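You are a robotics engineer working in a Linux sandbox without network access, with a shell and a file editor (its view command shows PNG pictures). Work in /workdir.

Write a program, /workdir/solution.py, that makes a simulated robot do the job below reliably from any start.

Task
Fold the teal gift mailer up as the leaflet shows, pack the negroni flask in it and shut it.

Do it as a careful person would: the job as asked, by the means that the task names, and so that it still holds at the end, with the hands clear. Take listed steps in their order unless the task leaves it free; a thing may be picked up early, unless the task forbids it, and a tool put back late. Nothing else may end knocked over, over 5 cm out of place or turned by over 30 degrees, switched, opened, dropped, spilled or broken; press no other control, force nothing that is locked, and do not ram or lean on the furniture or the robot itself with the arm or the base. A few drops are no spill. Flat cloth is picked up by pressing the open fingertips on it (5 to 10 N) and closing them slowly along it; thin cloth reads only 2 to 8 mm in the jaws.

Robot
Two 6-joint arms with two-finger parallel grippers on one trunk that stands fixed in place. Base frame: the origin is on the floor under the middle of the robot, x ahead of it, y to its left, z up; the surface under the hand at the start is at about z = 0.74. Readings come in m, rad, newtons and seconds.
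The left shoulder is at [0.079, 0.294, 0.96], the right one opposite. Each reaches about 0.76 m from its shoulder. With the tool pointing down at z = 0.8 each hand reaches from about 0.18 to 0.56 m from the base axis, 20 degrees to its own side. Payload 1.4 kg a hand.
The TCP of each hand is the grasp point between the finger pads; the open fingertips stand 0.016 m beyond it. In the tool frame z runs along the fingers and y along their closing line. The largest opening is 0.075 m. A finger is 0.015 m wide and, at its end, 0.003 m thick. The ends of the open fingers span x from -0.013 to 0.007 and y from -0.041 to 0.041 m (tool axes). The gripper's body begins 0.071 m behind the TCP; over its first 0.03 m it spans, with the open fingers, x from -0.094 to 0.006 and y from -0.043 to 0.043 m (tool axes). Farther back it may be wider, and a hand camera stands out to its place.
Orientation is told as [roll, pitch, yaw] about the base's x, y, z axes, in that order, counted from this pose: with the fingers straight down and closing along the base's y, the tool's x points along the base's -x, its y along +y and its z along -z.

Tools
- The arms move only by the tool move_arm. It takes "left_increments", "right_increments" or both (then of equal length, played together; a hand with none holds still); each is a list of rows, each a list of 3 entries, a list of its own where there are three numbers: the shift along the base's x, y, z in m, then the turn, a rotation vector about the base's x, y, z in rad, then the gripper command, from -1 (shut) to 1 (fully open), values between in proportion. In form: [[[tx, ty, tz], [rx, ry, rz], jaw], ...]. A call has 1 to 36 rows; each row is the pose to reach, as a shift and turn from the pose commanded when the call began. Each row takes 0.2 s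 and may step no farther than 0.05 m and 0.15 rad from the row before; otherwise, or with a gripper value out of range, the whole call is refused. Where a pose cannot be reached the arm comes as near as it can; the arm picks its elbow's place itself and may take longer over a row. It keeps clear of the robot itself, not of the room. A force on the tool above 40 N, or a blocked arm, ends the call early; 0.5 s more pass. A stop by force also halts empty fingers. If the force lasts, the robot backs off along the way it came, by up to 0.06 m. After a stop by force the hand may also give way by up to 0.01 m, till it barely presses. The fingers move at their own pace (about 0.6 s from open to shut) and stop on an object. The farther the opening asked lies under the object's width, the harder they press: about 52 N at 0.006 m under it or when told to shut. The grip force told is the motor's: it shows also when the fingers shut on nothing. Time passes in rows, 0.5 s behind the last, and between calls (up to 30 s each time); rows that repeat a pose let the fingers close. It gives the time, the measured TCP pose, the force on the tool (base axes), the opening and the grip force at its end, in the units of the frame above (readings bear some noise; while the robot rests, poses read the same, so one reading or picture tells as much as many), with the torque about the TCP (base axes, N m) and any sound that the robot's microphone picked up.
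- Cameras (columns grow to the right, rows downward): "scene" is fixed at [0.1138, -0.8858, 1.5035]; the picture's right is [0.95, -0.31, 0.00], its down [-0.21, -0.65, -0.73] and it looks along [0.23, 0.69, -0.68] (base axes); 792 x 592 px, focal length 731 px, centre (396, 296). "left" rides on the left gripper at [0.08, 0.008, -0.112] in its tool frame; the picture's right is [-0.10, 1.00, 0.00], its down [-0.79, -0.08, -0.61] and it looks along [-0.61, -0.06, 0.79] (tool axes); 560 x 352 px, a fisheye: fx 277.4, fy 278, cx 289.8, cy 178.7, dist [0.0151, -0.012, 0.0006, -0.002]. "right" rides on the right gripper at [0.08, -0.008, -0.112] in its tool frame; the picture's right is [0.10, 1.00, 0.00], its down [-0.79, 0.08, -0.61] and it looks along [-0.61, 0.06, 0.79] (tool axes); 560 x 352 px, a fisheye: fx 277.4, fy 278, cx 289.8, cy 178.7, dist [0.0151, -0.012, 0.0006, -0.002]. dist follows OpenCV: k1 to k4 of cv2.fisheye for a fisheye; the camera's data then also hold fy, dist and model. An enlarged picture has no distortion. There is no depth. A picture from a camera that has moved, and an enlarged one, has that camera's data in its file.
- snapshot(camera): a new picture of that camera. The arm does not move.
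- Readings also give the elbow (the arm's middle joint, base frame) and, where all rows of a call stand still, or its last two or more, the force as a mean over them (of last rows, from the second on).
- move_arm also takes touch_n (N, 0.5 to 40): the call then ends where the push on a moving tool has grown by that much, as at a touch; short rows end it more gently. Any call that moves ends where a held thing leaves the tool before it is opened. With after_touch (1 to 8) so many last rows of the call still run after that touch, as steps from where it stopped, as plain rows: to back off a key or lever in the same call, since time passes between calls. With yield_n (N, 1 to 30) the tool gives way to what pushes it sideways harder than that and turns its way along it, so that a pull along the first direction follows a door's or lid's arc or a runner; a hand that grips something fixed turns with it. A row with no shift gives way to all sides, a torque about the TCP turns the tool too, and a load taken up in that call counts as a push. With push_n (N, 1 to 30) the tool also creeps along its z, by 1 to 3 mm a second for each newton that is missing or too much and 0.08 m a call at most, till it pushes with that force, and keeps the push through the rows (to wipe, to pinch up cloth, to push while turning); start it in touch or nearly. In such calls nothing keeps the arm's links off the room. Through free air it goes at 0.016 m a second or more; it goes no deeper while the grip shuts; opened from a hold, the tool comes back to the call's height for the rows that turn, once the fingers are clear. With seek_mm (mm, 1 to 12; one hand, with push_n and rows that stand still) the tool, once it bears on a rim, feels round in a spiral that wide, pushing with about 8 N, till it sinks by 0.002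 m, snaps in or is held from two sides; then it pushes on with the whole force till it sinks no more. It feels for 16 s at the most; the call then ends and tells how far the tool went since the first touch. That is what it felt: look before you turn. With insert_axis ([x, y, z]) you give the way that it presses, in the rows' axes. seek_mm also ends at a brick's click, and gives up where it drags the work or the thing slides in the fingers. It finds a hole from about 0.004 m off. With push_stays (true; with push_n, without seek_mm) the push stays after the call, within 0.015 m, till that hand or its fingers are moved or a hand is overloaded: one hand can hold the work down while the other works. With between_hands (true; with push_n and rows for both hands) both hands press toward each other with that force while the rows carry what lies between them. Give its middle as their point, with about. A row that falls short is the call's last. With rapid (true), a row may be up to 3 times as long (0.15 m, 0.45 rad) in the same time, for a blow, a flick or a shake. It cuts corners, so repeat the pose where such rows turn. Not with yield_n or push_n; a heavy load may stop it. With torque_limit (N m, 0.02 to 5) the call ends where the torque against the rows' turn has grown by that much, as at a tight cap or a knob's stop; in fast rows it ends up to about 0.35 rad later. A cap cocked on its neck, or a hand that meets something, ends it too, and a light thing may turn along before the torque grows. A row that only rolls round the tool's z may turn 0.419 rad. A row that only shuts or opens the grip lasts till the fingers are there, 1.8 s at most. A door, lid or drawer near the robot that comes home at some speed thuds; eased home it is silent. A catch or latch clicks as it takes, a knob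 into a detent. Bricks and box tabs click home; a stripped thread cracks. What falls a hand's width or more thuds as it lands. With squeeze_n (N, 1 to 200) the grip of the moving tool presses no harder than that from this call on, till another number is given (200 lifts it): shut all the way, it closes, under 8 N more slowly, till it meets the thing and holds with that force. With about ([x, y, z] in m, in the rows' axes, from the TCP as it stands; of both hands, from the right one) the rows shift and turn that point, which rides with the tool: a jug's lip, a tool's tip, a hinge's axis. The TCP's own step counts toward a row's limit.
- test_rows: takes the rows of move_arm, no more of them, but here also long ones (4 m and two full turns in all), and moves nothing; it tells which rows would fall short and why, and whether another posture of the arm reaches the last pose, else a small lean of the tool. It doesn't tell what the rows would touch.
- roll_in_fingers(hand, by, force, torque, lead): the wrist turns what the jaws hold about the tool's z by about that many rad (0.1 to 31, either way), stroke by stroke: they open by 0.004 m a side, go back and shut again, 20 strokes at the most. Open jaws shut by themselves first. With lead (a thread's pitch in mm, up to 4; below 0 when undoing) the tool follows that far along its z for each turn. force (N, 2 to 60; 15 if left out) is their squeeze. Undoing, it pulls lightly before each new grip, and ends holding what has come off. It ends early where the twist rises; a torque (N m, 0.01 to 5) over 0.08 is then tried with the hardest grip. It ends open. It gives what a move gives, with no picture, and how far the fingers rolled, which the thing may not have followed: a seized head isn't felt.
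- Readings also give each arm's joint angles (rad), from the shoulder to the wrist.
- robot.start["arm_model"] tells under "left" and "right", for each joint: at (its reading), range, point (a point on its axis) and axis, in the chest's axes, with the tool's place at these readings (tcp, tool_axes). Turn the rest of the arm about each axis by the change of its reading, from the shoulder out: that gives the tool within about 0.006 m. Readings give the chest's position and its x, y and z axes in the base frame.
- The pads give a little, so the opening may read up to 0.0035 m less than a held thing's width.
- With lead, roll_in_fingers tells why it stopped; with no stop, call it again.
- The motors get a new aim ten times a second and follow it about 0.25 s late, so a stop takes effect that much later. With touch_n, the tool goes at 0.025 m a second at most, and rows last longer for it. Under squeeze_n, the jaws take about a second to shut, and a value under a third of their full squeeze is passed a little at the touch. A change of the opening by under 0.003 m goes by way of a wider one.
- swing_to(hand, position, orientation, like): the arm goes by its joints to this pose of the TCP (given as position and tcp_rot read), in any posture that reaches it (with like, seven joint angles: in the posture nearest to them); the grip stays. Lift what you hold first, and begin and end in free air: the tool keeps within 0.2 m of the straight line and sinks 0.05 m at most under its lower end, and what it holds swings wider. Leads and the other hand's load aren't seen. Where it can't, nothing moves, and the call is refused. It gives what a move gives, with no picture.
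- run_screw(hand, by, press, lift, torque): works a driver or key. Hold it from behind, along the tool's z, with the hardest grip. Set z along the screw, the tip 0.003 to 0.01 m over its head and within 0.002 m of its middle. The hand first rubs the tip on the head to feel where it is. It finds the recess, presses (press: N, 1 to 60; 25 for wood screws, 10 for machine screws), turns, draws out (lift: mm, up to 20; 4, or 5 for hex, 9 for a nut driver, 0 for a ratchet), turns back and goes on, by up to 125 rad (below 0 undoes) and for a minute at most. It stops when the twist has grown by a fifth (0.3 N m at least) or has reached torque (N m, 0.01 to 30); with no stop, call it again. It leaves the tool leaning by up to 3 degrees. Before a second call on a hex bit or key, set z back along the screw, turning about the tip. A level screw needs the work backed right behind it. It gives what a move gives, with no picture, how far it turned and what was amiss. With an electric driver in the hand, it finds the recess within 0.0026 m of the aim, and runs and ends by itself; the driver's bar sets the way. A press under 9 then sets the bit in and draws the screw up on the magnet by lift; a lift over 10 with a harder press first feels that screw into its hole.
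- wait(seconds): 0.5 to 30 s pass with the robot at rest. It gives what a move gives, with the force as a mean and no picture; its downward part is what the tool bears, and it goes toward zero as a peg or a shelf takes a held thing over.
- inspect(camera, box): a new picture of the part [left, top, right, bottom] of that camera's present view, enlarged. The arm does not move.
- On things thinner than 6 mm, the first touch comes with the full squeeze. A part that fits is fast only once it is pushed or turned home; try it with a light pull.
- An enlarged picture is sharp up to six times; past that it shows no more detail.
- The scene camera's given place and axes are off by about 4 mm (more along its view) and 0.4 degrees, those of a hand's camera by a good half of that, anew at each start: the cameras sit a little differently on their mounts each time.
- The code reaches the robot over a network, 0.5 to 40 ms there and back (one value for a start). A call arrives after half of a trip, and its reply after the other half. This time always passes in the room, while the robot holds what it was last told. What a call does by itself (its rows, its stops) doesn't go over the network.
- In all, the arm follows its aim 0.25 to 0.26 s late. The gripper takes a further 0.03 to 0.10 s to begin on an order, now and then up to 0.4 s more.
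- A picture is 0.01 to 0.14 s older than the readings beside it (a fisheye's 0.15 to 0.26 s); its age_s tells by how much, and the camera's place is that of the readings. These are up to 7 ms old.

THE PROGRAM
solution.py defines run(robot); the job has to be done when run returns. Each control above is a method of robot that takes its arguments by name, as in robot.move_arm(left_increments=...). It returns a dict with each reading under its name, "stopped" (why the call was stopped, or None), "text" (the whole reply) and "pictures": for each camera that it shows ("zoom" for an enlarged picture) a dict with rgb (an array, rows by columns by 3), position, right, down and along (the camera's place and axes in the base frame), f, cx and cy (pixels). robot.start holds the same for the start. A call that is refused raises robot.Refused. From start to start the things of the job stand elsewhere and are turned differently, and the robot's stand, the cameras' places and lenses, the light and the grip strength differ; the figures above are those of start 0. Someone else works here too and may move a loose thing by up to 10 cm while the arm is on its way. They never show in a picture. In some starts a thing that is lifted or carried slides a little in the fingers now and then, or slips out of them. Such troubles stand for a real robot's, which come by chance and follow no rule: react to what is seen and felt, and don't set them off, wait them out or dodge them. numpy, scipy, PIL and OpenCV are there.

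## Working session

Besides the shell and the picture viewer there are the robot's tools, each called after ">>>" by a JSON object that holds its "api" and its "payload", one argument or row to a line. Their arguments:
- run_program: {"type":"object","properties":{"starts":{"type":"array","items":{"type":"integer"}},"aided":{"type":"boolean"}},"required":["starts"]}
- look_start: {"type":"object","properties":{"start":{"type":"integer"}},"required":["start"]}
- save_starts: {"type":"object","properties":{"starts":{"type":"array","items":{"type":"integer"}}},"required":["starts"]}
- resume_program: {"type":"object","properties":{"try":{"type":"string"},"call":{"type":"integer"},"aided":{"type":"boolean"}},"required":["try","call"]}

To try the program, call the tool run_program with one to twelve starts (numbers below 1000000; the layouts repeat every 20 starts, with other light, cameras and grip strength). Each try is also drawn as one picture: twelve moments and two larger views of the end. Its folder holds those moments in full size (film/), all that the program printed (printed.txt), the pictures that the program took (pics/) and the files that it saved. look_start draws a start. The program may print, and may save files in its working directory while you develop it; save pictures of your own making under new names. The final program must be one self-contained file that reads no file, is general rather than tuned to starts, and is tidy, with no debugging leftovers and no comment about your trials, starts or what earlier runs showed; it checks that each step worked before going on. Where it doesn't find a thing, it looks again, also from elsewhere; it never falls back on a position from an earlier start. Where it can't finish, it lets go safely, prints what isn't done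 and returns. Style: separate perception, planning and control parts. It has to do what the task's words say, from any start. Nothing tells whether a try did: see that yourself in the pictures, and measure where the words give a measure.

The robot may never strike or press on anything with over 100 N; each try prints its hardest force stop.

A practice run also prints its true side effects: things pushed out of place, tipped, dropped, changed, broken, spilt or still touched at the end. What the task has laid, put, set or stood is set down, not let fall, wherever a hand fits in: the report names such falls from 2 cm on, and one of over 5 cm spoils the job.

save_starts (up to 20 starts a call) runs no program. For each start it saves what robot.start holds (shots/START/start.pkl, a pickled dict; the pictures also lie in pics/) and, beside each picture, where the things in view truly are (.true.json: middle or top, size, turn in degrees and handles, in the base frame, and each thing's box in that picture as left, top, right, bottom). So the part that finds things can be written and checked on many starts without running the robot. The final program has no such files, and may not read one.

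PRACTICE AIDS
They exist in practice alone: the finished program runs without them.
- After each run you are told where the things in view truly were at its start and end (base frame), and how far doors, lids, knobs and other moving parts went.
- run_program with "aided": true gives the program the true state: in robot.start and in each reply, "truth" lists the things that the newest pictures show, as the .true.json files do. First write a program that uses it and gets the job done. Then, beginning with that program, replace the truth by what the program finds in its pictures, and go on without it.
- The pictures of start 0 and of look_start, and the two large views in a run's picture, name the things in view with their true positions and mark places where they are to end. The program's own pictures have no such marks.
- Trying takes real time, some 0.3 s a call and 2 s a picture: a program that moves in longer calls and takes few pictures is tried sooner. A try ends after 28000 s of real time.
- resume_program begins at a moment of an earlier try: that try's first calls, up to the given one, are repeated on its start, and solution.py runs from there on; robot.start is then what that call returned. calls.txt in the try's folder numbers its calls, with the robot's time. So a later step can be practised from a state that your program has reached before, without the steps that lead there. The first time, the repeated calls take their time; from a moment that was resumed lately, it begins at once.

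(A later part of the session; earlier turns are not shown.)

```bash
cd /workdir && cat src/50_plan.py src/60_ctl.py
```

```text
# =============================================================================
# Planning
#
# Aims are laid out in the mailer's frame, in mm and degrees, with v counted
# toward the side of the hand that does the work.
# =============================================================================

class Aim:
    """A fingertip pose, the jaws' opening and the force to bear on the work there.

    The trim is added to the joints' command to make up for a load that was felt.
    """

    def __init__(self, tip, opening=0.0, force=(0, 0, 0), joints=None, trim=0.0):
        self.tip, self.opening, self.joints, self.trim = tip, opening, joints, trim
        self.force = np.array(force, float)

    def moved(self, frame):
        return Aim(frame @ self.tip, self.opening, frame[:3, :3] @ self.force)

    def pressing(self, newtons):
        return Aim(self.tip, self.opening, (0, 0, -newtons))


def attitude(side, yaw=0.0, back=0.0, out=0.0):
    """A hand's axes, mirrored for the two sides.

    At yaw 0 the jaws close along v and the fingers' slanted edge faces the lid;
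    yaw turns that edge toward the other hand. The wrist then leans toward the
    lid (back) and toward the hand's own side (out).
    """
    return rotv((-side * out * DEG, back * DEG, 0)) @ rotv((0, 0, -side * yaw * DEG)) @ DOWN


def aim(side, u, v, z, lean=(0, 0, 0), opening=0, force=(0, 0, 0)):
    return Aim(pose(attitude(side, *lean), np.array([u, side * v, z]) * MM), opening * MM,
               np.array(force) * (1, side, 1))


def unit(degrees):
    return np.array([np.cos(degrees * DEG), np.sin(degrees * DEG)])


def leeway(arm, aims):
    """The least room that the joints keep along a run of aims in the base frame."""
    joints, least = None, np.inf
    for a, b in zip(aims[:1] + aims, aims):
        for part in (0.25, 0.5, 0.75, 1):
            joints = arm.solve(blend(a.tip, b.tip, part), joints)
            least = min(least, arm.room(joints))
            if least < 0:
                return least
    return least


# Where the arms have the best reach for each kind of work: (x, y, yaw) of the mailer.
FLAT_PLACE = np.array([0.40, 0.05, 0])
WALL_PLACE = np.array([0.378, 0.05, 0])
EAR_PLACE = {LEFT: np.array([0.37, 0.05, 0]), RIGHT: np.array([0.375, 0.10, -18 * DEG])}
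ROLL_PLACE = {LEFT: np.array([0.37, 0.05, 0]), RIGHT: np.array([0.365, 0.11, -5 * DEG])}
LID_PLACE = np.array([0.38, 0.07, 0])
FLASK_SPOT = (0.40, 0.44)
TOWARD = {"front": -1, "back": 1}


def lookout(side):
    return aim(side, -80, 140, 135, (0, -10, 10), 75)


def aside(side):
    return aim(side, -70, 255, 150, (0, -10, 10), 75)


def calibration_aims(side):
    return [aim(side, *spot, lean, 75) for spot, lean in (
        ((40, 110, 140), (0, 0, 10)), ((40, 110, 120), (70, 0, 20)), ((-20, 115, 130), (130, -10, 15)),
        ((50, 80, 80), (20, 15, 35)), ((70, 90, 90), (-40, 0, 10)), ((20, 115, 90), (40, -25, 10)))]


def hold_down(side, u, v, lean, newtons):
    """The way of a hand that comes to press on the floor of the mailer."""
    return [aim(side, u - 10, v + 30, 90, lean), aim(side, u, v, 14, lean), aim(side, u, v, 4, lean),
            aim(side, u, v, 4, lean).pressing(newtons)]


def drag_touch(side, yaw, z):
    """A fingertip on the flat blank, the two hands standing at a yaw to it."""
    return aim(side, 0, 80, z, (0, -3, 10)).moved(pose(rotv((0, 0, yaw)), (0.02, 0, 0)))


def pad_at(side, u, v, z, back=0, force=(0, 0, 0)):
    """Half-open jaws with the outer pad's edge at v and its lowest corner at z."""
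    goal = aim(side, u, v, z, (0, back, 12), 30, force)
    turn = goal.tip[:3, :3]
    lowest = min((turn @ (x, side * y, 0))[2] for x in (-5, 4) for y in (15, 17))
    return goal.moved(shift(*-np.r_[(turn @ (0, side * 15, 0))[:2], lowest] * MM))


def pry_ear(wall):
    """Aims of a pad that pushes on the end of a flat ear and so levers it up."""
    def at(angle, beyond, z, newtons=0):
        v, height = (90, z) + (51 + beyond) * unit(angle)
        return pad_at(LEFT, TOWARD[wall] * 76, v, height, 0, (0, *-newtons * unit(angle)))
    return at


def side_wall_point(outer, bend, along, z=1.3):
    """(v, z) on an inner wall; bend is its angle to the outer wall."""
    return (93.2, z) + 55.1 * unit(outer) + 6.9 * unit(outer + bend / 2) + along * unit(outer + bend)


def pry_side(side):
    """Aims of a pad that pushes on the end of a flat inner wall and so levers it up."""
    def at(bend, beyond, z, newtons=0):
        outer = min(bend / 10, 4)
        return pad_at(side, -2, *side_wall_point(outer, bend, 54.6 + beyond, z), -8 - bend / 7,
                      (0, *-newtons * unit(outer + bend)))
    return at


def under_ear(wall, reach, angle):
    return aim(LEFT, TOWARD[wall] * 76, *((79.4, 10.6) + reach * unit(angle)), (0, 0, 45), 30)


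def fork_ear(wall, angle, ear, slant, reach, height, opening, above=0):
    """Jaws astride a wall's left ear, slanted in the ear's plane toward the wall's top."""
    frame = panel_frames({wall: angle, (wall + " ear", LEFT): ear})[wall + " ear", LEFT]
    along, closing = -np.r_[unit(slant)[::-1] * (TOWARD[wall], 1), 0], np.array([0, 0, -1.0])
    spot = np.array([TOWARD[wall] * (54 + height), 90 + reach, 1.3 + above]) * MM
    return Aim(frame @ pose(np.c_[cross(closing, along), closing, along], spot), opening * MM)


class WallStroke:
    """Raising a wall by its left ear.

    Each key holds the wall's angle, the ear's, the fingers' slant, and the shift
    and turn of the mailer from WALL_PLACE that keep the wrist within its range.
    """

    GRIP = {"front": (14, 27), "back": (20, 25)}
    RISE = {"front": [(0, 50, 20, 22, 0), (50, 42, 20, 14, 0), (95, 10, 20, 2, 0), (95, 5, 68, -10, 0),
                      (130, 0, 68, -25, 0)],
            "back": [(0, 48, 10, -10, 0), (50, 42, 10, -20, 0), (92, 12, 22, -8, -3), (100, 5, 38, -3, -5),
                     (125, 0, 38, 7, -5), (158, 0, 38, 17, -14)]}
    EASE = {"front": [(95, 0, 68, -10, 0), (72, 0, 68, 0, 0)],
            "back": [(120, 0, 38, 7, -5), (86, 0, 38, -3, 0)]}
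    HOLD = {"front": (-30, 30, (90, 0, 25)), "back": (22, 20, (90, -20, 22))}

    def __init__(self, wall, mailer):
        self.wall, self.mailer = wall, mailer

    def fork(self):
        """From under the raised ear to astride it."""
        _, ear, slant = self.RISE[self.wall][0][:3]
        return ([under_ear(self.wall, *key) for key in ((43, 5), (43, 14), (43, 26), (42, 38), (41, 47))]
                + [fork_ear(self.wall, 0, *key, 24, 9) for key in (
                    (50, 3, 30, 24), (ear, slant / 2, 24, 26), (ear, slant, *self.GRIP[self.wall]))])

    def clamp(self):
        return fork_ear(self.wall, *self.RISE[self.wall][0][:3], *self.GRIP[self.wall], 0)

    def at(self, angle, ear, slant, ahead, turn, opening=0, off=0):
        corner = shift(TOWARD[self.wall] * 0.054, 0.1, 0)
        goal = on_table(WALL_PLACE + (ahead * MM, 0, 0)) @ corner @ delta(np.r_[[0] * 5, turn * DEG]) @ inv(corner)
        grip = self.GRIP[self.wall] + 12 * unit(self.RISE[self.wall][0][2]) + (off - 12) * unit(slant)
        fork = fork_ear(self.wall, angle, ear, slant, *grip, opening).moved(
            inv(self.mailer.frame) @ blend(self.mailer.frame, goal, min(angle / 60, 1)))
        lowest = min(apply(frame, solid.corners)[:, 2].min()
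                     for name, (solid, frame) in hand_solids(fork.tip, fork.opening).items() if name[-1] != 0)
        return fork.moved(shift(0, 0, max(0, 0.013 - lowest)))

    def through(self, keys):
        return [self.at(*key) for a, b in zip(keys, keys[1:]) for key in np.linspace(a, b, 5)[1:]]

    def rise(self):
        return self.through(self.RISE[self.wall])

    def ease(self):
        last = self.EASE[self.wall][-1]
        return (self.through(self.RISE[self.wall][-1:] + self.EASE[self.wall])
                + [self.at(*last, 26), self.at(*last, 26, 55)])


def front_push(angle, height=42, before=3.5):
    """A fingertip on the outside of the front wall."""
    u, z = (54, 1.3) + height * unit(angle) + before * unit(angle - 90)
    return aim(LEFT, -u, 45, z, (90, -30, 30))


def front_grip(angle, height, opening, lift=0):
    """Jaws astride the front wall."""
    u, z = (54, lift) + height * unit(angle)
    return aim(LEFT, -u, 28, z, (90, angle - 88, 10), opening)


def ear_ways(side, wall):
    """A fingertip's ways to an upright ear, round with it, and out again."""
    def at(angle, reach, z, lean):
        tilt = 0.17 if wall == "back" else 0.05
        v, inward = reach * unit(angle)
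        return aim(side, TOWARD[wall] * (54 + z * tilt - inward), 90 + v, z + inward * tilt, lean)

    angles = (-8, 25, 55, 85, 108, 124, 128)
    if wall == "back":
        leans = [(15, 0, 57), (20, -15, 55), (45, -28, 47), (75, -28, 40)] + [(90, -25, 37)] * 3
        come = [aim(side, 0, 170, 90, (15, -10, 45)), aim(side, 70, 175, 45, (15, -5, 56)),
                at(-38, 42, 26, leans[0])]
        leave = [aim(side, 24, 85, 30, leans[-1]), aim(side, 20, 130, 35, (90, -15, 37))]
    else:
        leans = [(90, back, 35) for back in (-8, -8, -5, 0, 0, 0, 0)]
        come = [aim(side, -85, 125, 85, (90, -5, 30)), at(-45, 42, 26, (90, -12, 35))]
        leave = [aim(side, -25, 85, 30, leans[-1]), aim(side, -20, 130, 35, leans[-1])]
    return (come, [at(angle, 32, 25, lean) for angle, lean in zip(angles, leans)],
            leave + [aim(side, -12, 135, 88, (90, -3, 30))])


def roll_push(side, outer, bend, along, out, opening=0):
    """The inner finger on the outside of an inner wall."""
    goal = aim(side, -18, *(side_wall_point(outer, bend, along) + 3 * unit(outer + bend - 90)),
               (0, -22, out), opening)
    return Aim(goal.tip @ shift(0, side * goal.opening / 2, 0), goal.opening)


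def roll_pinch(side, z, opening):
    """Jaws astride a rolled side wall, the outer one close to it."""
    return aim(side, -18, min(89.8, 95.5 - opening / 2), z, (0, -22, 0), opening)


def back_prop(side, angle, opening, above=0):
    """Jaws astride a folded back ear, by which they set the back wall's angle."""
    u, z = (54 - 0.3 * above, 1.3 + above) + 34 * unit(angle) + 30 * unit(angle + 90)
    return aim(side, u, 91, z, (0, 55 - angle, 0), opening)


UPRIGHT = panel_frames({"back": 90})


def riding(panel, folds):
    """How a panel has moved from where it is when back wall, lid and flap stand upright."""
    return panel_frames(folds)[panel] @ inv(UPRIGHT[panel])


def wing_pinch(side, angle, opening, off=0, above=0):
    v, z = (114, 124 + above) + off * unit(40)
    return aim(side, 54, v, z, (90, 0, 50), opening).moved(
        riding(("wing", side), {"back": 87, "lid": 2, ("wing", side): angle}))


def wing_stop(side, v=96.5, z=28):
    """A fingertip beside the mailer, which keeps it from turning with the far wing."""
    return aim(side, -42, v, z, (15, -10, 52))


def wing_turn(side, mailer, keys):
    """Both hands' ways through keys of (wing's angle, share of the mailer's turn against it)."""
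    turned = LID_PLACE + (0.008, 0.015 * (side - 1), (4 - 12 * side) * DEG)
    ways = {side: [], -side: []}
    for angle, part in keys:
        frame = inv(mailer.frame) @ blend(mailer.frame, on_table(turned), part)
        ways[side].append(wing_pinch(side, angle, 0).moved(frame))
        ways[-side].append(wing_stop(-side).moved(frame))
    return ways


def pitched(pitch, out):
    """Axes of the left hand, closing across the lid's creases and pitched toward the front."""
    return rotv((0, -pitch * DEG, 0)) @ attitude(LEFT, 90, 0, out)


def flap_pinch(angle, pitch, opening, newtons=0, off=0, before=0, lid=-3):
    spot = np.r_[54 - before, (15, 196) + off * unit(60)] * MM
    spot = apply(riding("flap", {"back": 87, "lid": lid, "flap": angle}), spot)
    return Aim(pose(pitched(pitch, 30), spot), opening * MM, (0.2 * newtons, 0, -newtons))


def outside(panel, lid, flap, past):
    """A point on the outside of lid or flap, so many mm past the crease between them."""
    return apply(riding(panel, {"back": 91, "lid": lid, "flap": flap}), np.array([55.3, -30, 160.8 + past]) * MM)


def astride_lid(rear, pitch, opening):
    """Open jaws whose rear finger touches the given point."""
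    spot = rear + rotv((0, -pitch * DEG, 0)) @ (-opening / 2, 0, 0.003)
    return Aim(pose(pitched(pitch, 42), spot), opening)


def lid_push(lid, short, pitch, opening=72, off=0):
    """The rear finger on the lid, so many mm short of the flap."""
    clear = rotv((0, -lid * DEG, 0)) @ (off * MM, 0, 0)
    return astride_lid(outside("lid", lid, 0, -short) + clear, pitch, opening * MM)


def lid_corner(lid, flap):
    """One finger on the lid and one on the flap: between them they set both angles."""
    rear = outside("lid", lid, flap, -28)
    span = rear - outside("flap", lid, flap, 31)
    return astride_lid(rear, np.arctan2(span[2], span[0]) / DEG, np.linalg.norm(span))


def flask_grips():
    """Hand poses across the flask's body, in its frame; the upright ones first."""
    leans = sorted(((pitch, roll) for pitch in (0, -10, 10, -20, 20, -30, -40) for roll in (0, -8, 8)),
                   key=lambda lean: abs(lean[0]) + 4 * abs(lean[1]))
    return [pose(rotv((0, 0, yaw)) @ attitude(LEFT, 0, *lean), (0, 0, 0.006))
            for lean in leans for yaw in (0, np.pi)]


def flask_hover(grip):
    """Above a grip, from where the hand's camera sees the whole flask."""
    return Aim(shift(0, 0, 0.04) @ grip @ shift(0.035, 0, -0.06), FULL_OPENING)


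def plan_parking(arm, flask):
    """A grip on the flask, and the hand's pose that sets it down out of the way."""
    for grip in flask_grips():
        take = flask @ grip
        ends = [on_table((*FLASK_SPOT, yaw * DEG)) @ grip for yaw in (0, 180, 20, 200)]
        for end in ends:
            if leeway(arm, [flask_hover(take), Aim(take), Aim(end), flask_hover(end)]) > 0.1:
                return grip, end
    raise Failed("the flask is out of reach")


def plan_packing(arm, flask, mailer):
    """A grip on the flask, and the hand's poses on the way into the mailer."""
    for grip in flask_grips()[:2]:
        take = flask @ grip
        v = -grip[0, 0] * (FLASK_FOOT + FLASK_CAP) / 2 / MM
        way = [aim(LEFT, *key).moved(mailer.frame) for key in (
            (-25, 215, 20, (75, -3, 0)), (-25, 190, 82, (85, -7, 0)), (-10, v, 82, (90, -7, 0)),
            (-3, v, 28, (90, -7, 0)), (-1, v, 11, (90, -7, 0)))]
        way.insert(0, Aim(shift(0, 0, 0.012) @ take))
        if leeway(arm, [flask_hover(take), Aim(take)] + way) > 0.1:
            return grip, way
    raise Failed("the flask is out of reach")


# =============================================================================
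# Control
# =============================================================================

class Servo:
    """Turns aims into commands for one arm, allowing for its softness and friction."""

    STIFFNESS = np.array([250.0, 300, 250, 28, 23, 6])
    FRICTION = np.array([0.1, 0.3, 0.3, 0.55, 0.55, 0.65]) * DEG

    def __init__(self, model, start):
        self.model, self.side = model, model.side
        self.joints = model.rest
        self.read(start)
        self.command = read_pose(start, self.side)
        self.wanted = self.joints
        self.opening, self.force, self.trim = FULL_OPENING, np.zeros(3), 0.0
        self.sliding = np.zeros(6)
        self.lag = np.c_[self.FRICTION, np.zeros(6)]
        self.lag_doubt = np.array([np.diag([0.25 * DEG, 0.5 * DEG]) ** 2] * 6)

    def read(self, reply):
        name = NAME[self.side]
        rough = np.array(reply[name + "_joint angles"])[REAL_JOINTS]
        fine = self.model.solve(read_pose(reply, self.side), rough, self.model.read_tcp)
        self.joints = rough if fine is None else fine
        self.read_opening = reply[name + "_opening"]

    def tip(self):
        return self.model.tip(self.joints)

    def aim(self):
        return Aim(self.model.tip(self.wanted), self.opening, self.force, self.wanted, self.trim)

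    def commands(self, aims):
        """The TCP poses to command for a run of aims."""
        poses, last = [], self.joints
        for aim in aims:
            self.sliding = np.clip(self.sliding + (aim.joints - last) / (0.1 * DEG), -1, 1)
            torque = self.model.jacobian(aim.joints)[:3].T @ aim.force
            joints = aim.joints + aim.trim + torque / self.STIFFNESS + self.lag[:, 0] * self.sliding + self.lag[:, 1]
            self.sent = np.clip(joints, self.model.low + 0.01, self.model.high - 0.01)
            poses.append(self.model.read_tcp(self.sent))
            last = aim.joints
        self.wanted, self.opening, self.force, self.trim = aim.joints, aim.opening, aim.force, aim.trim
        return poses

    def learn(self):
        """Update friction and bias from where a move through free air came to rest."""
        for i in np.flatnonzero(np.abs(self.sliding) == 1):
            row = np.array([self.sliding[i], 1.0])
            gain = self.lag_doubt[i] @ row / (row @ self.lag_doubt[i] @ row + (0.25 * DEG) ** 2)
            surprise = self.sent[i] - self.joints[i] - row @ self.lag[i]
            self.lag[i] += gain * np.clip(surprise, -DEG, DEG)
            self.lag_doubt[i] += np.diag([0, 0.04 * DEG]) ** 2 - np.outer(gain, row @ self.lag_doubt[i])

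    def miss(self):
        return (self.tip() - self.model.tip(self.wanted))[:3, 3]

    def next_trim(self, most):
        """The trim that makes up for the present miss, pressing by `most` newtons at the most."""
        levers = self.model.jacobian(self.joints)[:3]
        give = levers.T / self.STIFFNESS[:, None]
        force = np.linalg.solve(levers @ give, levers @ (self.trim * np.ones(6)))
        force -= 0.8 * np.linalg.solve(levers @ give + 0.0006 * np.eye(3), self.miss())
        return give @ force * min(1, most / (np.linalg.norm(force) + 1e-9))

    def relax(self):
        self.wanted, self.force, self.trim = self.joints, np.zeros(3), 0.0


class Motion:
    """Plays paths of aims on one arm or on both together."""

    ROW_TIME = 0.2
    JAW_STEP = 0.0035

    def __init__(self, robot, arms):
        self.robot = robot
        self.servos = {s: Servo(arms[s], robot.start) for s in SIDES}
        self.reply = robot.start
        self.clicks = 0

    def play(self, rows, carrying=False, **options):
        """Run one aim a row; rows maps a side to its aims, with their joints solved."""
        count = max(len(aims) for aims in rows.values())
        rows = {s: aims + aims[-1:] * (count - len(aims)) for s, aims in rows.items()}
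        poses = {s: [self.servos[s].command] + self.servos[s].commands(aims) for s, aims in rows.items()}
        steps, slips = [], 0
        for i in range(count):
            gaps = np.array([gap(poses[s][i + 1], poses[s][i]) for s in rows])
            parts = 1 + int(max(np.linalg.norm(gaps[:, :3], axis=1).max() / 0.049,
                                np.linalg.norm(gaps[:, 3:], axis=1).max() / 0.148))
            steps += [{s: (blend(poses[s][i], poses[s][i + 1], (k + 1) / parts), rows[s][i].opening)
                       for s in rows} for k in range(parts)]
        while steps:
            chunk, call = steps[:36], {}
            for s in rows:
                moves = [(gap(step[s][0], self.servos[s].command), step[s][1]) for step in chunk]
                call[NAME[s] + "_increments"] = [
                    [move[:3].tolist(), move[3:].tolist(), float(np.clip(2 * opening / FULL_OPENING - 1, -1, 1))]
                    for move, opening in moves]
            self.reply = self.robot.move_arm(**call, **options)
            for s, servo in self.servos.items():
                servo.read(self.reply)
                if s in rows:
                    servo.command = chunk[-1][s][0]
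            done, text = len(chunk), self.reply["text"]
            self.clicks += text.count("click")
            if self.reply["stopped"] or "out of reach" in text:
                for s in rows:
                    self.servos[s].command = read_pose(self.reply, s)
                row = re.search(r"stopped in row (\d+).*left the tool", text)
                if carrying or not row:
                    for s in rows:
                        self.servos[s].relax()
                    raise Failed("an arm was stopped on its way")
                done = int(row[1]) - 1
                slips += 1
                if slips > 6:
                    raise Failed("the fingers keep losing their work")
            steps = steps[done:]

    def path(self, ways, speed=0.08, turn_speed=0.6, **options):
        """Straight lines through aims; ways maps a side to its list of them."""
        last = {s: self.servos[s].aim() for s in ways}
        joints = {s: last[s].joints for s in ways}
        rows = {s: [] for s in ways}
        for leg in range(max(len(aims) for aims in ways.values())):
            goal = {s: aims[min(leg, len(aims) - 1)] for s, aims in ways.items()}
            seconds = max(max(np.linalg.norm(gap(goal[s].tip, last[s].tip)[:3]) / speed,
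                              np.linalg.norm(gap(goal[s].tip, last[s].tip)[3:]) / turn_speed,
                              np.linalg.norm(goal[s].force - last[s].force) / 20,
                              abs(goal[s].opening - last[s].opening) / 0.1) for s in ways)
            count = max(1, int(np.ceil(seconds / self.ROW_TIME - 0.2)))
            for s in ways:
                a, b, model = last[s], goal[s], self.servos[s].model
                notches = max(1, int(abs(b.opening - a.opening) / self.JAW_STEP))
                for part in np.arange(1, count + 1) / count:
                    tip = blend(a.tip, b.tip, part)
                    joints[s] = model.solve(tip, joints[s])
                    if model.room(joints[s]) < 0:
                        raise Failed(f"the {NAME[s]} hand cannot reach its work")
                    opening = a.opening + round(part * notches) / notches * (b.opening - a.opening)
                    rows[s].append(Aim(tip, opening, a.force + part * (b.force - a.force), joints[s],
                                       a.trim + part * (b.trim - a.trim)))
            last = goal
        self.play(rows, **options)

    def follow(self, ways, most=10, speed=0.06, **options):
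        """Like path, but aim by aim, making up for what the work pushes the hands off their way."""
        for leg in range(max(len(aims) for aims in ways.values())):
            goals = {s: aims[min(leg, len(aims) - 1)] for s, aims in ways.items()}
            self.path({s: [Aim(aim.tip, aim.opening, aim.force, trim=self.servos[s].next_trim(most))]
                       for s, aim in goals.items()}, speed, **options)

    def swing(self, goals):
        """Go through free air by the joints; goals maps a side to its aim."""
        ends, count = {}, 2
        for s, goal in goals.items():
            servo = self.servos[s]
            ends[s] = servo.model.solve(goal.tip)
            if servo.model.room(ends[s]) < 0:
                raise Failed(f"the {NAME[s]} hand cannot reach its work")
            move = gap(goal.tip, servo.aim().tip)
            count = max(count, 2 + int(max(np.linalg.norm(move[:3]) / 0.04, np.linalg.norm(move[3:]) / 0.13,
                                           np.abs(ends[s] - servo.wanted).max() / 0.14)))
        parts = np.r_[np.arange(1, count) / (count - 0.8), 1]
        self.play({s: [Aim(None, goal.opening, joints=ends[s] * part + self.servos[s].wanted * (1 - part))
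                       for part in parts] for s, goal in goals.items()})
        for s in goals:
            self.servos[s].learn()

    def look(self, *sides):
        """New views from these cameras, once the arms have come to rest."""
        time.sleep(0.4)
        return [self.view(s, self.robot.snapshot(camera=NAME.get(s, "scene"))) for s in sides]

    def view(self, side, reply):
        picture = reply["pictures"][NAME.get(side, "scene")]
        if not side:
            return View(picture, 0)
        servo = self.servos[side]
        joints = servo.model.solve(camera_pose(picture) @ inv(servo.model.mount), servo.joints,
                                   servo.model.read_tcp)
        return View(picture, side, servo.joints if joints is None else joints)
```

```bash
cd /workdir && sed -n 1,330p src/70_job.py
```

```text
class Job:
    """The steps of the leaflet, each looked at afterwards and repeated if it did not take."""

    TRIES = 4
    SET_TIME = 4

    def __init__(self, robot):
        self.robot = robot
        self.arms = {s: ArmModel(robot.start, s) for s in SIDES}
        self.motion = Motion(robot, self.arms)
        self.servos = self.motion.servos
        self.calibration = Calibration(self.arms, robot.start["pictures"]["scene"])
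        self.mailer, self.flask = Mailer(FLAT_PLACE), None

    def steps(self):
        return ([("find the blank", self.meet_blank, ()), ("move the flask aside", self.park_flask, ()),
                 ("pull the blank into reach", self.bring_blank, ()), ("measure the arms", self.calibrate, ()),
                 ("raise the front wall", self.raise_wall, ("front",)),
                 ("crease the front wall", self.crease_front, ()),
                 ("raise the back wall", self.raise_wall, ("back",))]
                + [(f"fold the {NAME[s]} ears in", self.fold_ears, (s,)) for s in SIDES]
                + [(f"roll the {NAME[s]} wall over", self.roll_side, (s,)) for s in SIDES]
                + [("pack the flask", self.pack_flask, ())]
                + [(f"fold the lid's {NAME[s]} wing", self.fold_wing, (s,)) for s in (RIGHT, LEFT)]
                + [("fold the tuck flap", self.fold_flap, ()), ("shut the lid", self.shut_lid, ())])

    # ---- moves in the mailer's frame ----

    def placed(self, ways):
        return {s: [goal.moved(self.mailer.frame) for goal in aims] for s, aims in ways.items()}

    def go(self, ways, *speeds, **options):
        self.motion.path(self.placed(ways), *speeds, **options)

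    def travel(self, ways):
        self.go(ways, 0.13, 0.7)

    def push(self, ways, most=10):
        self.motion.follow(self.placed(ways), most)

    def swing(self, goals):
        self.motion.swing({s: goal.moved(self.mailer.frame) for s, goal in goals.items()})

    def off_by(self, side, goal):
        """How far (mm) the fingertips are from an aim, in its own terms."""
        return ((inv(self.mailer.frame) @ self.servos[side].tip()) - goal.tip)[:3, 3] * (1, side, 1) / MM

    def lift(self, side, height=85):
        now = self.servos[side].aim()
        self.motion.path({side: [Aim(shift(0, 0, z * MM) @ now.tip, now.opening) for z in (6, height)]}, 0.12)

    def check_pinch(self, side):
        if not 0.001 < self.servos[side].read_opening < 0.0045:
            raise Failed("the fingers missed the card")

    def let_set(self):
        self.robot.wait(seconds=self.SET_TIME)

    def retreat(self):
        """Let go, and draw each hand back along its fingers and up."""
        for side, servo in self.servos.items():
            servo.relax()
            tip, opening = servo.tip(), min(max(servo.read_opening + 0.012, servo.opening), FULL_OPENING)
            back = tip @ shift(0, 0, -0.05)
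            way = [tip, back, shift(0, 0, max(0, TABLE_Z + 0.1 - back[2, 3])) @ back]
            try:
                self.motion.path({side: [Aim(spot, opening) for spot in way]}, squeeze_n=200)
            except Failed:
                self.motion.path({side: [Aim(spot, opening) for spot in (tip, shift(0, 0, 0.03) @ tip)]})

    # ---- looking ----

    def sight(self, view):
        hands = [part for s, servo in self.servos.items()
                 for name, part in hand_solids(servo.tip(), servo.read_opening).items()
                 if s != view.side or name not in ("camera", "bracket", "motor")]
        return Sight(view, self.calibration.camera(view), hands)

    def look(self, *sides):
        return [self.sight(view) for view in self.motion.look(*sides)]

    def survey(self, guesses=(), doubtful=(), sides=SIDES):
        """Look at the mailer and take over its place and its folds."""
        guesses = [self.mailer, *guesses]
        for rise in (0, 0.04, 0.08):
            self.swing({s: lookout(s).moved(shift(0, 0, rise)) for s in sides})
            sights = self.look(*sides)
            if rise and self.mailer.folds["back"] < 20:
                place = find_blank(sights)
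                guesses += [] if place is None else [Mailer(place, self.mailer.folds)]
            mailer, agreement = MailerFit(sights).find(guesses, doubtful)
            if agreement > 0.6:
                self.mailer = mailer
                return sights
            doubtful = CREASES
        raise Failed("the mailer cannot be made out")

    def fold(self, action, wanted, least, doubtful=None):
        """Do an action until the creases stand at the least angles; wanted are those it should give."""
        for _ in range(self.TRIES):
            before = self.mailer
            try:
                action()
            except Failed:
                self.retreat()
            self.survey([self.mailer.folded(wanted), before], doubtful or list(wanted))
            if all(self.mailer.folds[crease] >= angle for crease, angle in least.items()):
                return
        raise Failed("the card does not stay folded")

    # ---- getting ready ----

    def sight_blank(self, sights):
        """Hand the views of the flat blank to the calibration."""
        for sight in sights:
            if not self.calibration.add(sight.view):
                place = find_blank([sight])
                if place is not None:
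                    self.calibration.add(sight.view, place)

    def meet_blank(self):
        sights = [self.sight(self.motion.view(s, self.robot.start)) for s in (0, *SIDES)]
        for y in (0.0, -0.1, 0.1, None):
            place = find_blank(sights)
            if place is not None:
                break
            if y is None:
                raise Failed("no flat blank is in sight")
            self.mailer = Mailer((FLAT_PLACE[0], y, 0))
            self.swing({s: lookout(s).moved(shift(0, 0, 0.06)) for s in SIDES})
            sights = self.look(0, *SIDES)
        self.calibration.new_place(place)
        self.sight_blank(sights)
        self.calibration.solve()
        self.mailer = Mailer((np.clip(place[0] + 0.03, 0.33, 0.39), np.clip(place[1], -0.08, 0.08), 0))
        for key in ((0, 100, 130, (0, -5, 10)), (-10, 105, 90, (60, -10, 20))):
            self.swing({s: aim(s, *key, 75) for s in SIDES})
            sights += self.look(*SIDES)
            self.sight_blank(sights[-2:])
            self.calibration.solve()
        self.mailer = Mailer(self.calibration.places[-1])
        self.flask = self.spot_flask([self.sight(sight.view) for sight in sights[::-1]])

    def bring_blank(self):
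        for _ in range(self.TRIES + 1):
            middle = on_table((max(self.mailer.place[0], 0.37), max(self.mailer.place[1], -0.05), 0))
            self.motion.swing({s: lookout(s).moved(middle) for s in SIDES})
            sights = self.look(*SIDES)
            place = find_blank(sights)
            if place is None:
                place = find_blank(sights + self.look(0))
            if place is None:
                raise Failed("the blank is out of sight")
            self.mailer = Mailer(MailerFit(sights).find([Mailer(place)], ())[0].place)
            if (np.abs(self.mailer.place - FLAT_PLACE) < (0.012, 0.018, 5 * DEG)).all():
                return
            try:
                self.drag_blank()
            except Failed:
                self.retreat()
        raise Failed("the blank does not follow the fingers")

    def drag_blank(self):
        """Slide the blank under two fingertips: sideways first, then away from the robot."""
        start = self.mailer.place
        end = np.r_[FLAT_PLACE[:2], start[2] + np.clip(wrap(FLAT_PLACE[2] - start[2]), -0.9, 0.9)]
        yaw = -(start[2] + end[2]) / 2
        self.swing({s: drag_touch(s, yaw, 50) for s in SIDES})
        self.go({s: [drag_touch(s, yaw, 12), drag_touch(s, yaw, -2)] for s in SIDES})
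        touch = {s: drag_touch(s, yaw, self.off_by(s, drag_touch(s, yaw, 0))[2] - 3.5) for s in SIDES}
        frames = [on_table((min(start[0], end[0]), *end[1:])), on_table(end)]
        self.motion.path({s: [touch[s].moved(frame) for frame in frames] for s in SIDES})
        self.mailer = Mailer(end)
        self.push({s: [touch[s]] for s in SIDES}, 5)
        for servo in self.servos.values():
            servo.relax()
        self.motion.path({s: [Aim(shift(0, 0, z) @ self.servos[s].tip()) for z in (0, 0.008, 0.05)] for s in SIDES})

    def calibrate(self):
        for _ in range(self.TRIES):
            self.calibration.new_place(self.mailer.place)
            self.sight_blank(self.look(0, *SIDES))
            for left, right in zip(calibration_aims(LEFT), calibration_aims(RIGHT)):
                self.swing({LEFT: left, RIGHT: right})
                self.sight_blank(self.look(*SIDES))
            agreeing = self.calibration.solve()
            self.survey()
            if agreeing >= 11:
                return
        raise Failed("the views of the blank disagree")

    # ---- the flask ----

    @staticmethod
    def spot_flask(sights):
        return next((flask for flask in map(find_flask, sights) if flask is not None), None)

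    def seek_flask(self):
        for x, y, yaw in ((0.36, 0.42, 0), (0.42, 0.3, 0), (0.3, 0.3, 20), (0.34, 0.5, -20)):
            self.motion.swing({LEFT: aim(LEFT, 0, 0, 190, (yaw, -12, 5), 75).moved(on_table((x, y, 0)))})
            self.flask = self.spot_flask(self.look(LEFT))
            if self.flask is None:
                self.flask = self.spot_flask(self.look(0, RIGHT))
            if self.flask is not None:
                return
        raise Failed("the flask is out of sight")

    def holds_flask(self):
        return self.servos[LEFT].opening == 0 and abs(self.servos[LEFT].read_opening - FLASK_WIDTH) < 0.006

    def take_flask(self, plan):
        """Look at the flask from above it until it is where it was thought to be, then grip it."""
        for _ in range(2 * self.TRIES):
            if self.flask is None:
                self.seek_flask()
            thought = self.flask
            grip, _ = plan(thought)
            self.motion.swing({LEFT: flask_hover(thought @ grip)})
            self.flask = self.spot_flask(self.look(LEFT))
            if self.flask is not None:
                seen, way = plan(self.flask)
                moved = gap(self.flask @ seen, thought @ grip)
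                if np.linalg.norm(moved[:3]) < 0.02 and np.linalg.norm(moved[3:]) < 0.4:
                    break
        else:
            raise Failed("the flask cannot be made out")
        take, self.flask = self.flask @ seen, None
        self.motion.path({LEFT: [Aim(shift(0, 0, 0.035) @ take, FULL_OPENING)]}, 0.12)
        self.motion.follow({LEFT: [Aim(shift(0, 0, 0.01) @ take, FULL_OPENING)]}, 4)
        if self.servos[LEFT].miss()[2] > 0.006:
            raise Failed("a finger met the flask")
        self.motion.path({LEFT: [Aim(take, FULL_OPENING), Aim(take)]}, 0.04, squeeze_n=200)
        if not self.holds_flask():
            raise Failed("the fingers missed the flask")
        return take, way

    def park_flask(self):
        self.motion.swing({RIGHT: aside(RIGHT).moved(on_table(FLAT_PLACE))})
        for _ in range(self.TRIES):
            try:
                take, end = self.take_flask(lambda flask: plan_parking(self.arms[LEFT], flask))
                over = [Aim(shift(0, 0, 0.012) @ spot) for spot in (take, end)]
                self.motion.path({LEFT: over}, 0.1, carrying=True)
                self.motion.path({LEFT: [Aim(shift(0, 0, -0.002) @ end)]}, 0.03, carrying=True)
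                held = self.holds_flask()
                self.motion.path({LEFT: [Aim(shift(0, 0, z) @ end, FULL_OPENING) for z in (0, 0.04)]
                                  + [flask_hover(end)]}, 0.12)
                self.flask = self.spot_flask(self.look(LEFT))
                if held and self.flask is not None and np.linalg.norm(self.flask[:2, 3] - FLASK_SPOT) < 0.04:
                    return
            except Failed:
                self.retreat()
        raise Failed("the flask stays in the way")

    def flask_inside(self, sights):
        floor = self.mailer.frame @ shift(0, 0, THICK)
        for sight in sights:
            flask = find_flask(sight, floor, (0.075, 0.11))
            if flask is not None:
                ends = apply(inv(floor) @ flask, [(FLASK_FOOT, 0, 0), (FLASK_CAP, 0, 0)])
                return (np.abs(ends[:, :2]) < (0.04, 0.09)).all()
        return False

    def pack_flask(self):
        self.carry(LID_PLACE, 90)
        for _ in range(self.TRIES):
            self.swing({s: aside(s) for s in SIDES})
            try:
                take, way = self.take_flask(lambda flask: plan_packing(self.arms[LEFT], flask, self.mailer))
                self.lay_flask_in(take, way)
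                inside = self.flask_inside(self.look(LEFT))
                self.travel({LEFT: [aim(LEFT, -70, 110, 125, (60, -10, 10), 75)]})
            except Failed:
                inside = False
                self.retreat()
            if self.flask_inside(self.survey()) or inside:
                return
        raise Failed("the flask is not in the mailer")

    def lay_flask_in(self, take, way):
        """Carry the flask low to the mailer, allow for how it sits in the fingers, and set it in."""
        self.motion.path({LEFT: way[:2]}, 0.1, carrying=True)
        ground = self.servos[LEFT].tip() @ pose(DOWN, (0, 0, 0.006))
        held = find_flask(self.look(LEFT)[0], ground, (0.13, 0.06))
        if held is None or not self.holds_flask() or abs((inv(ground) @ held)[0, 3]) > 0.014:
            self.motion.path({LEFT: [way[0], Aim(take)]}, 0.1, carrying=True)
            raise Failed("the flask has slid in the fingers")
        self.motion.path({LEFT: way[2:-1]}, 0.12, carrying=True)
        self.motion.follow({LEFT: way[-1:]}, 3, 0.03, carrying=True)
        self.motion.path({LEFT: [Aim(goal.tip, 0.066) for goal in way[:2:-1]]})
        self.travel({LEFT: [aim(LEFT, -16, 30, 100, (90, -7, 0), 75)]})

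    # ---- the tray ----

    def carry(self, place, angle):
        """Move the mailer by its front wall, and leave that wall at an angle."""
        for _ in range(self.TRIES):
            now, before = np.clip(self.mailer.folds["front"], 65, 90), self.mailer
            try:
                self.swing({LEFT: front_grip(now, 85, 36), RIGHT: aside(RIGHT)})
                self.go({LEFT: [front_grip(now, 24, opening) for opening in (36, 0, 0)]}, 0.1)
                self.check_pinch(LEFT)
                self.mailer = Mailer(place, {**before.folds, "front": angle})
                self.go({LEFT: [front_grip(angle, *key) for key in ((24, 0, 1.5), (24, 0), (24, 30), (85, 30))]})
            except Failed:
                self.retreat()
            self.survey([before], ["front"])
            if self.lies_at(place):
                return
        raise Failed("the mailer cannot be moved")

    def lies_at(self, place):
        return (np.abs(self.mailer.place - place) < (0.012, 0.018, 7 * DEG)).all()

    def pry(self, side, at, top):
        """Push a pad on the end of a flat panel and lever it up; gives the table's felt height."""
        for _ in range(3):
            self.go({side: [at(0, 10, 25), at(0, 4, 5), at(0, 3, -4)]})
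            table = self.off_by(side, at(0, 3, 0))[2]
            self.go({side: [at(0, -4, table - 1, 6)] + [at(0, -4, table - 1.5, 12)] * 2}, 0.04)
            self.go({side: [at(angle, -4, table, 12) for angle in (1, 2, *np.linspace(0, top, 5)[1:])]}, 0.04)
            if self.off_by(side, at(top, -4, table))[1] > -6:
                return table
            self.go({side: [at(top, 6, table + 2), at(top - 4, 16, table)]}, 0.06)
        raise Failed("the card's edge slips off the pad")

    def raise_wall(self, wall):
        ear = (wall + " ear", LEFT)

        def action():
```

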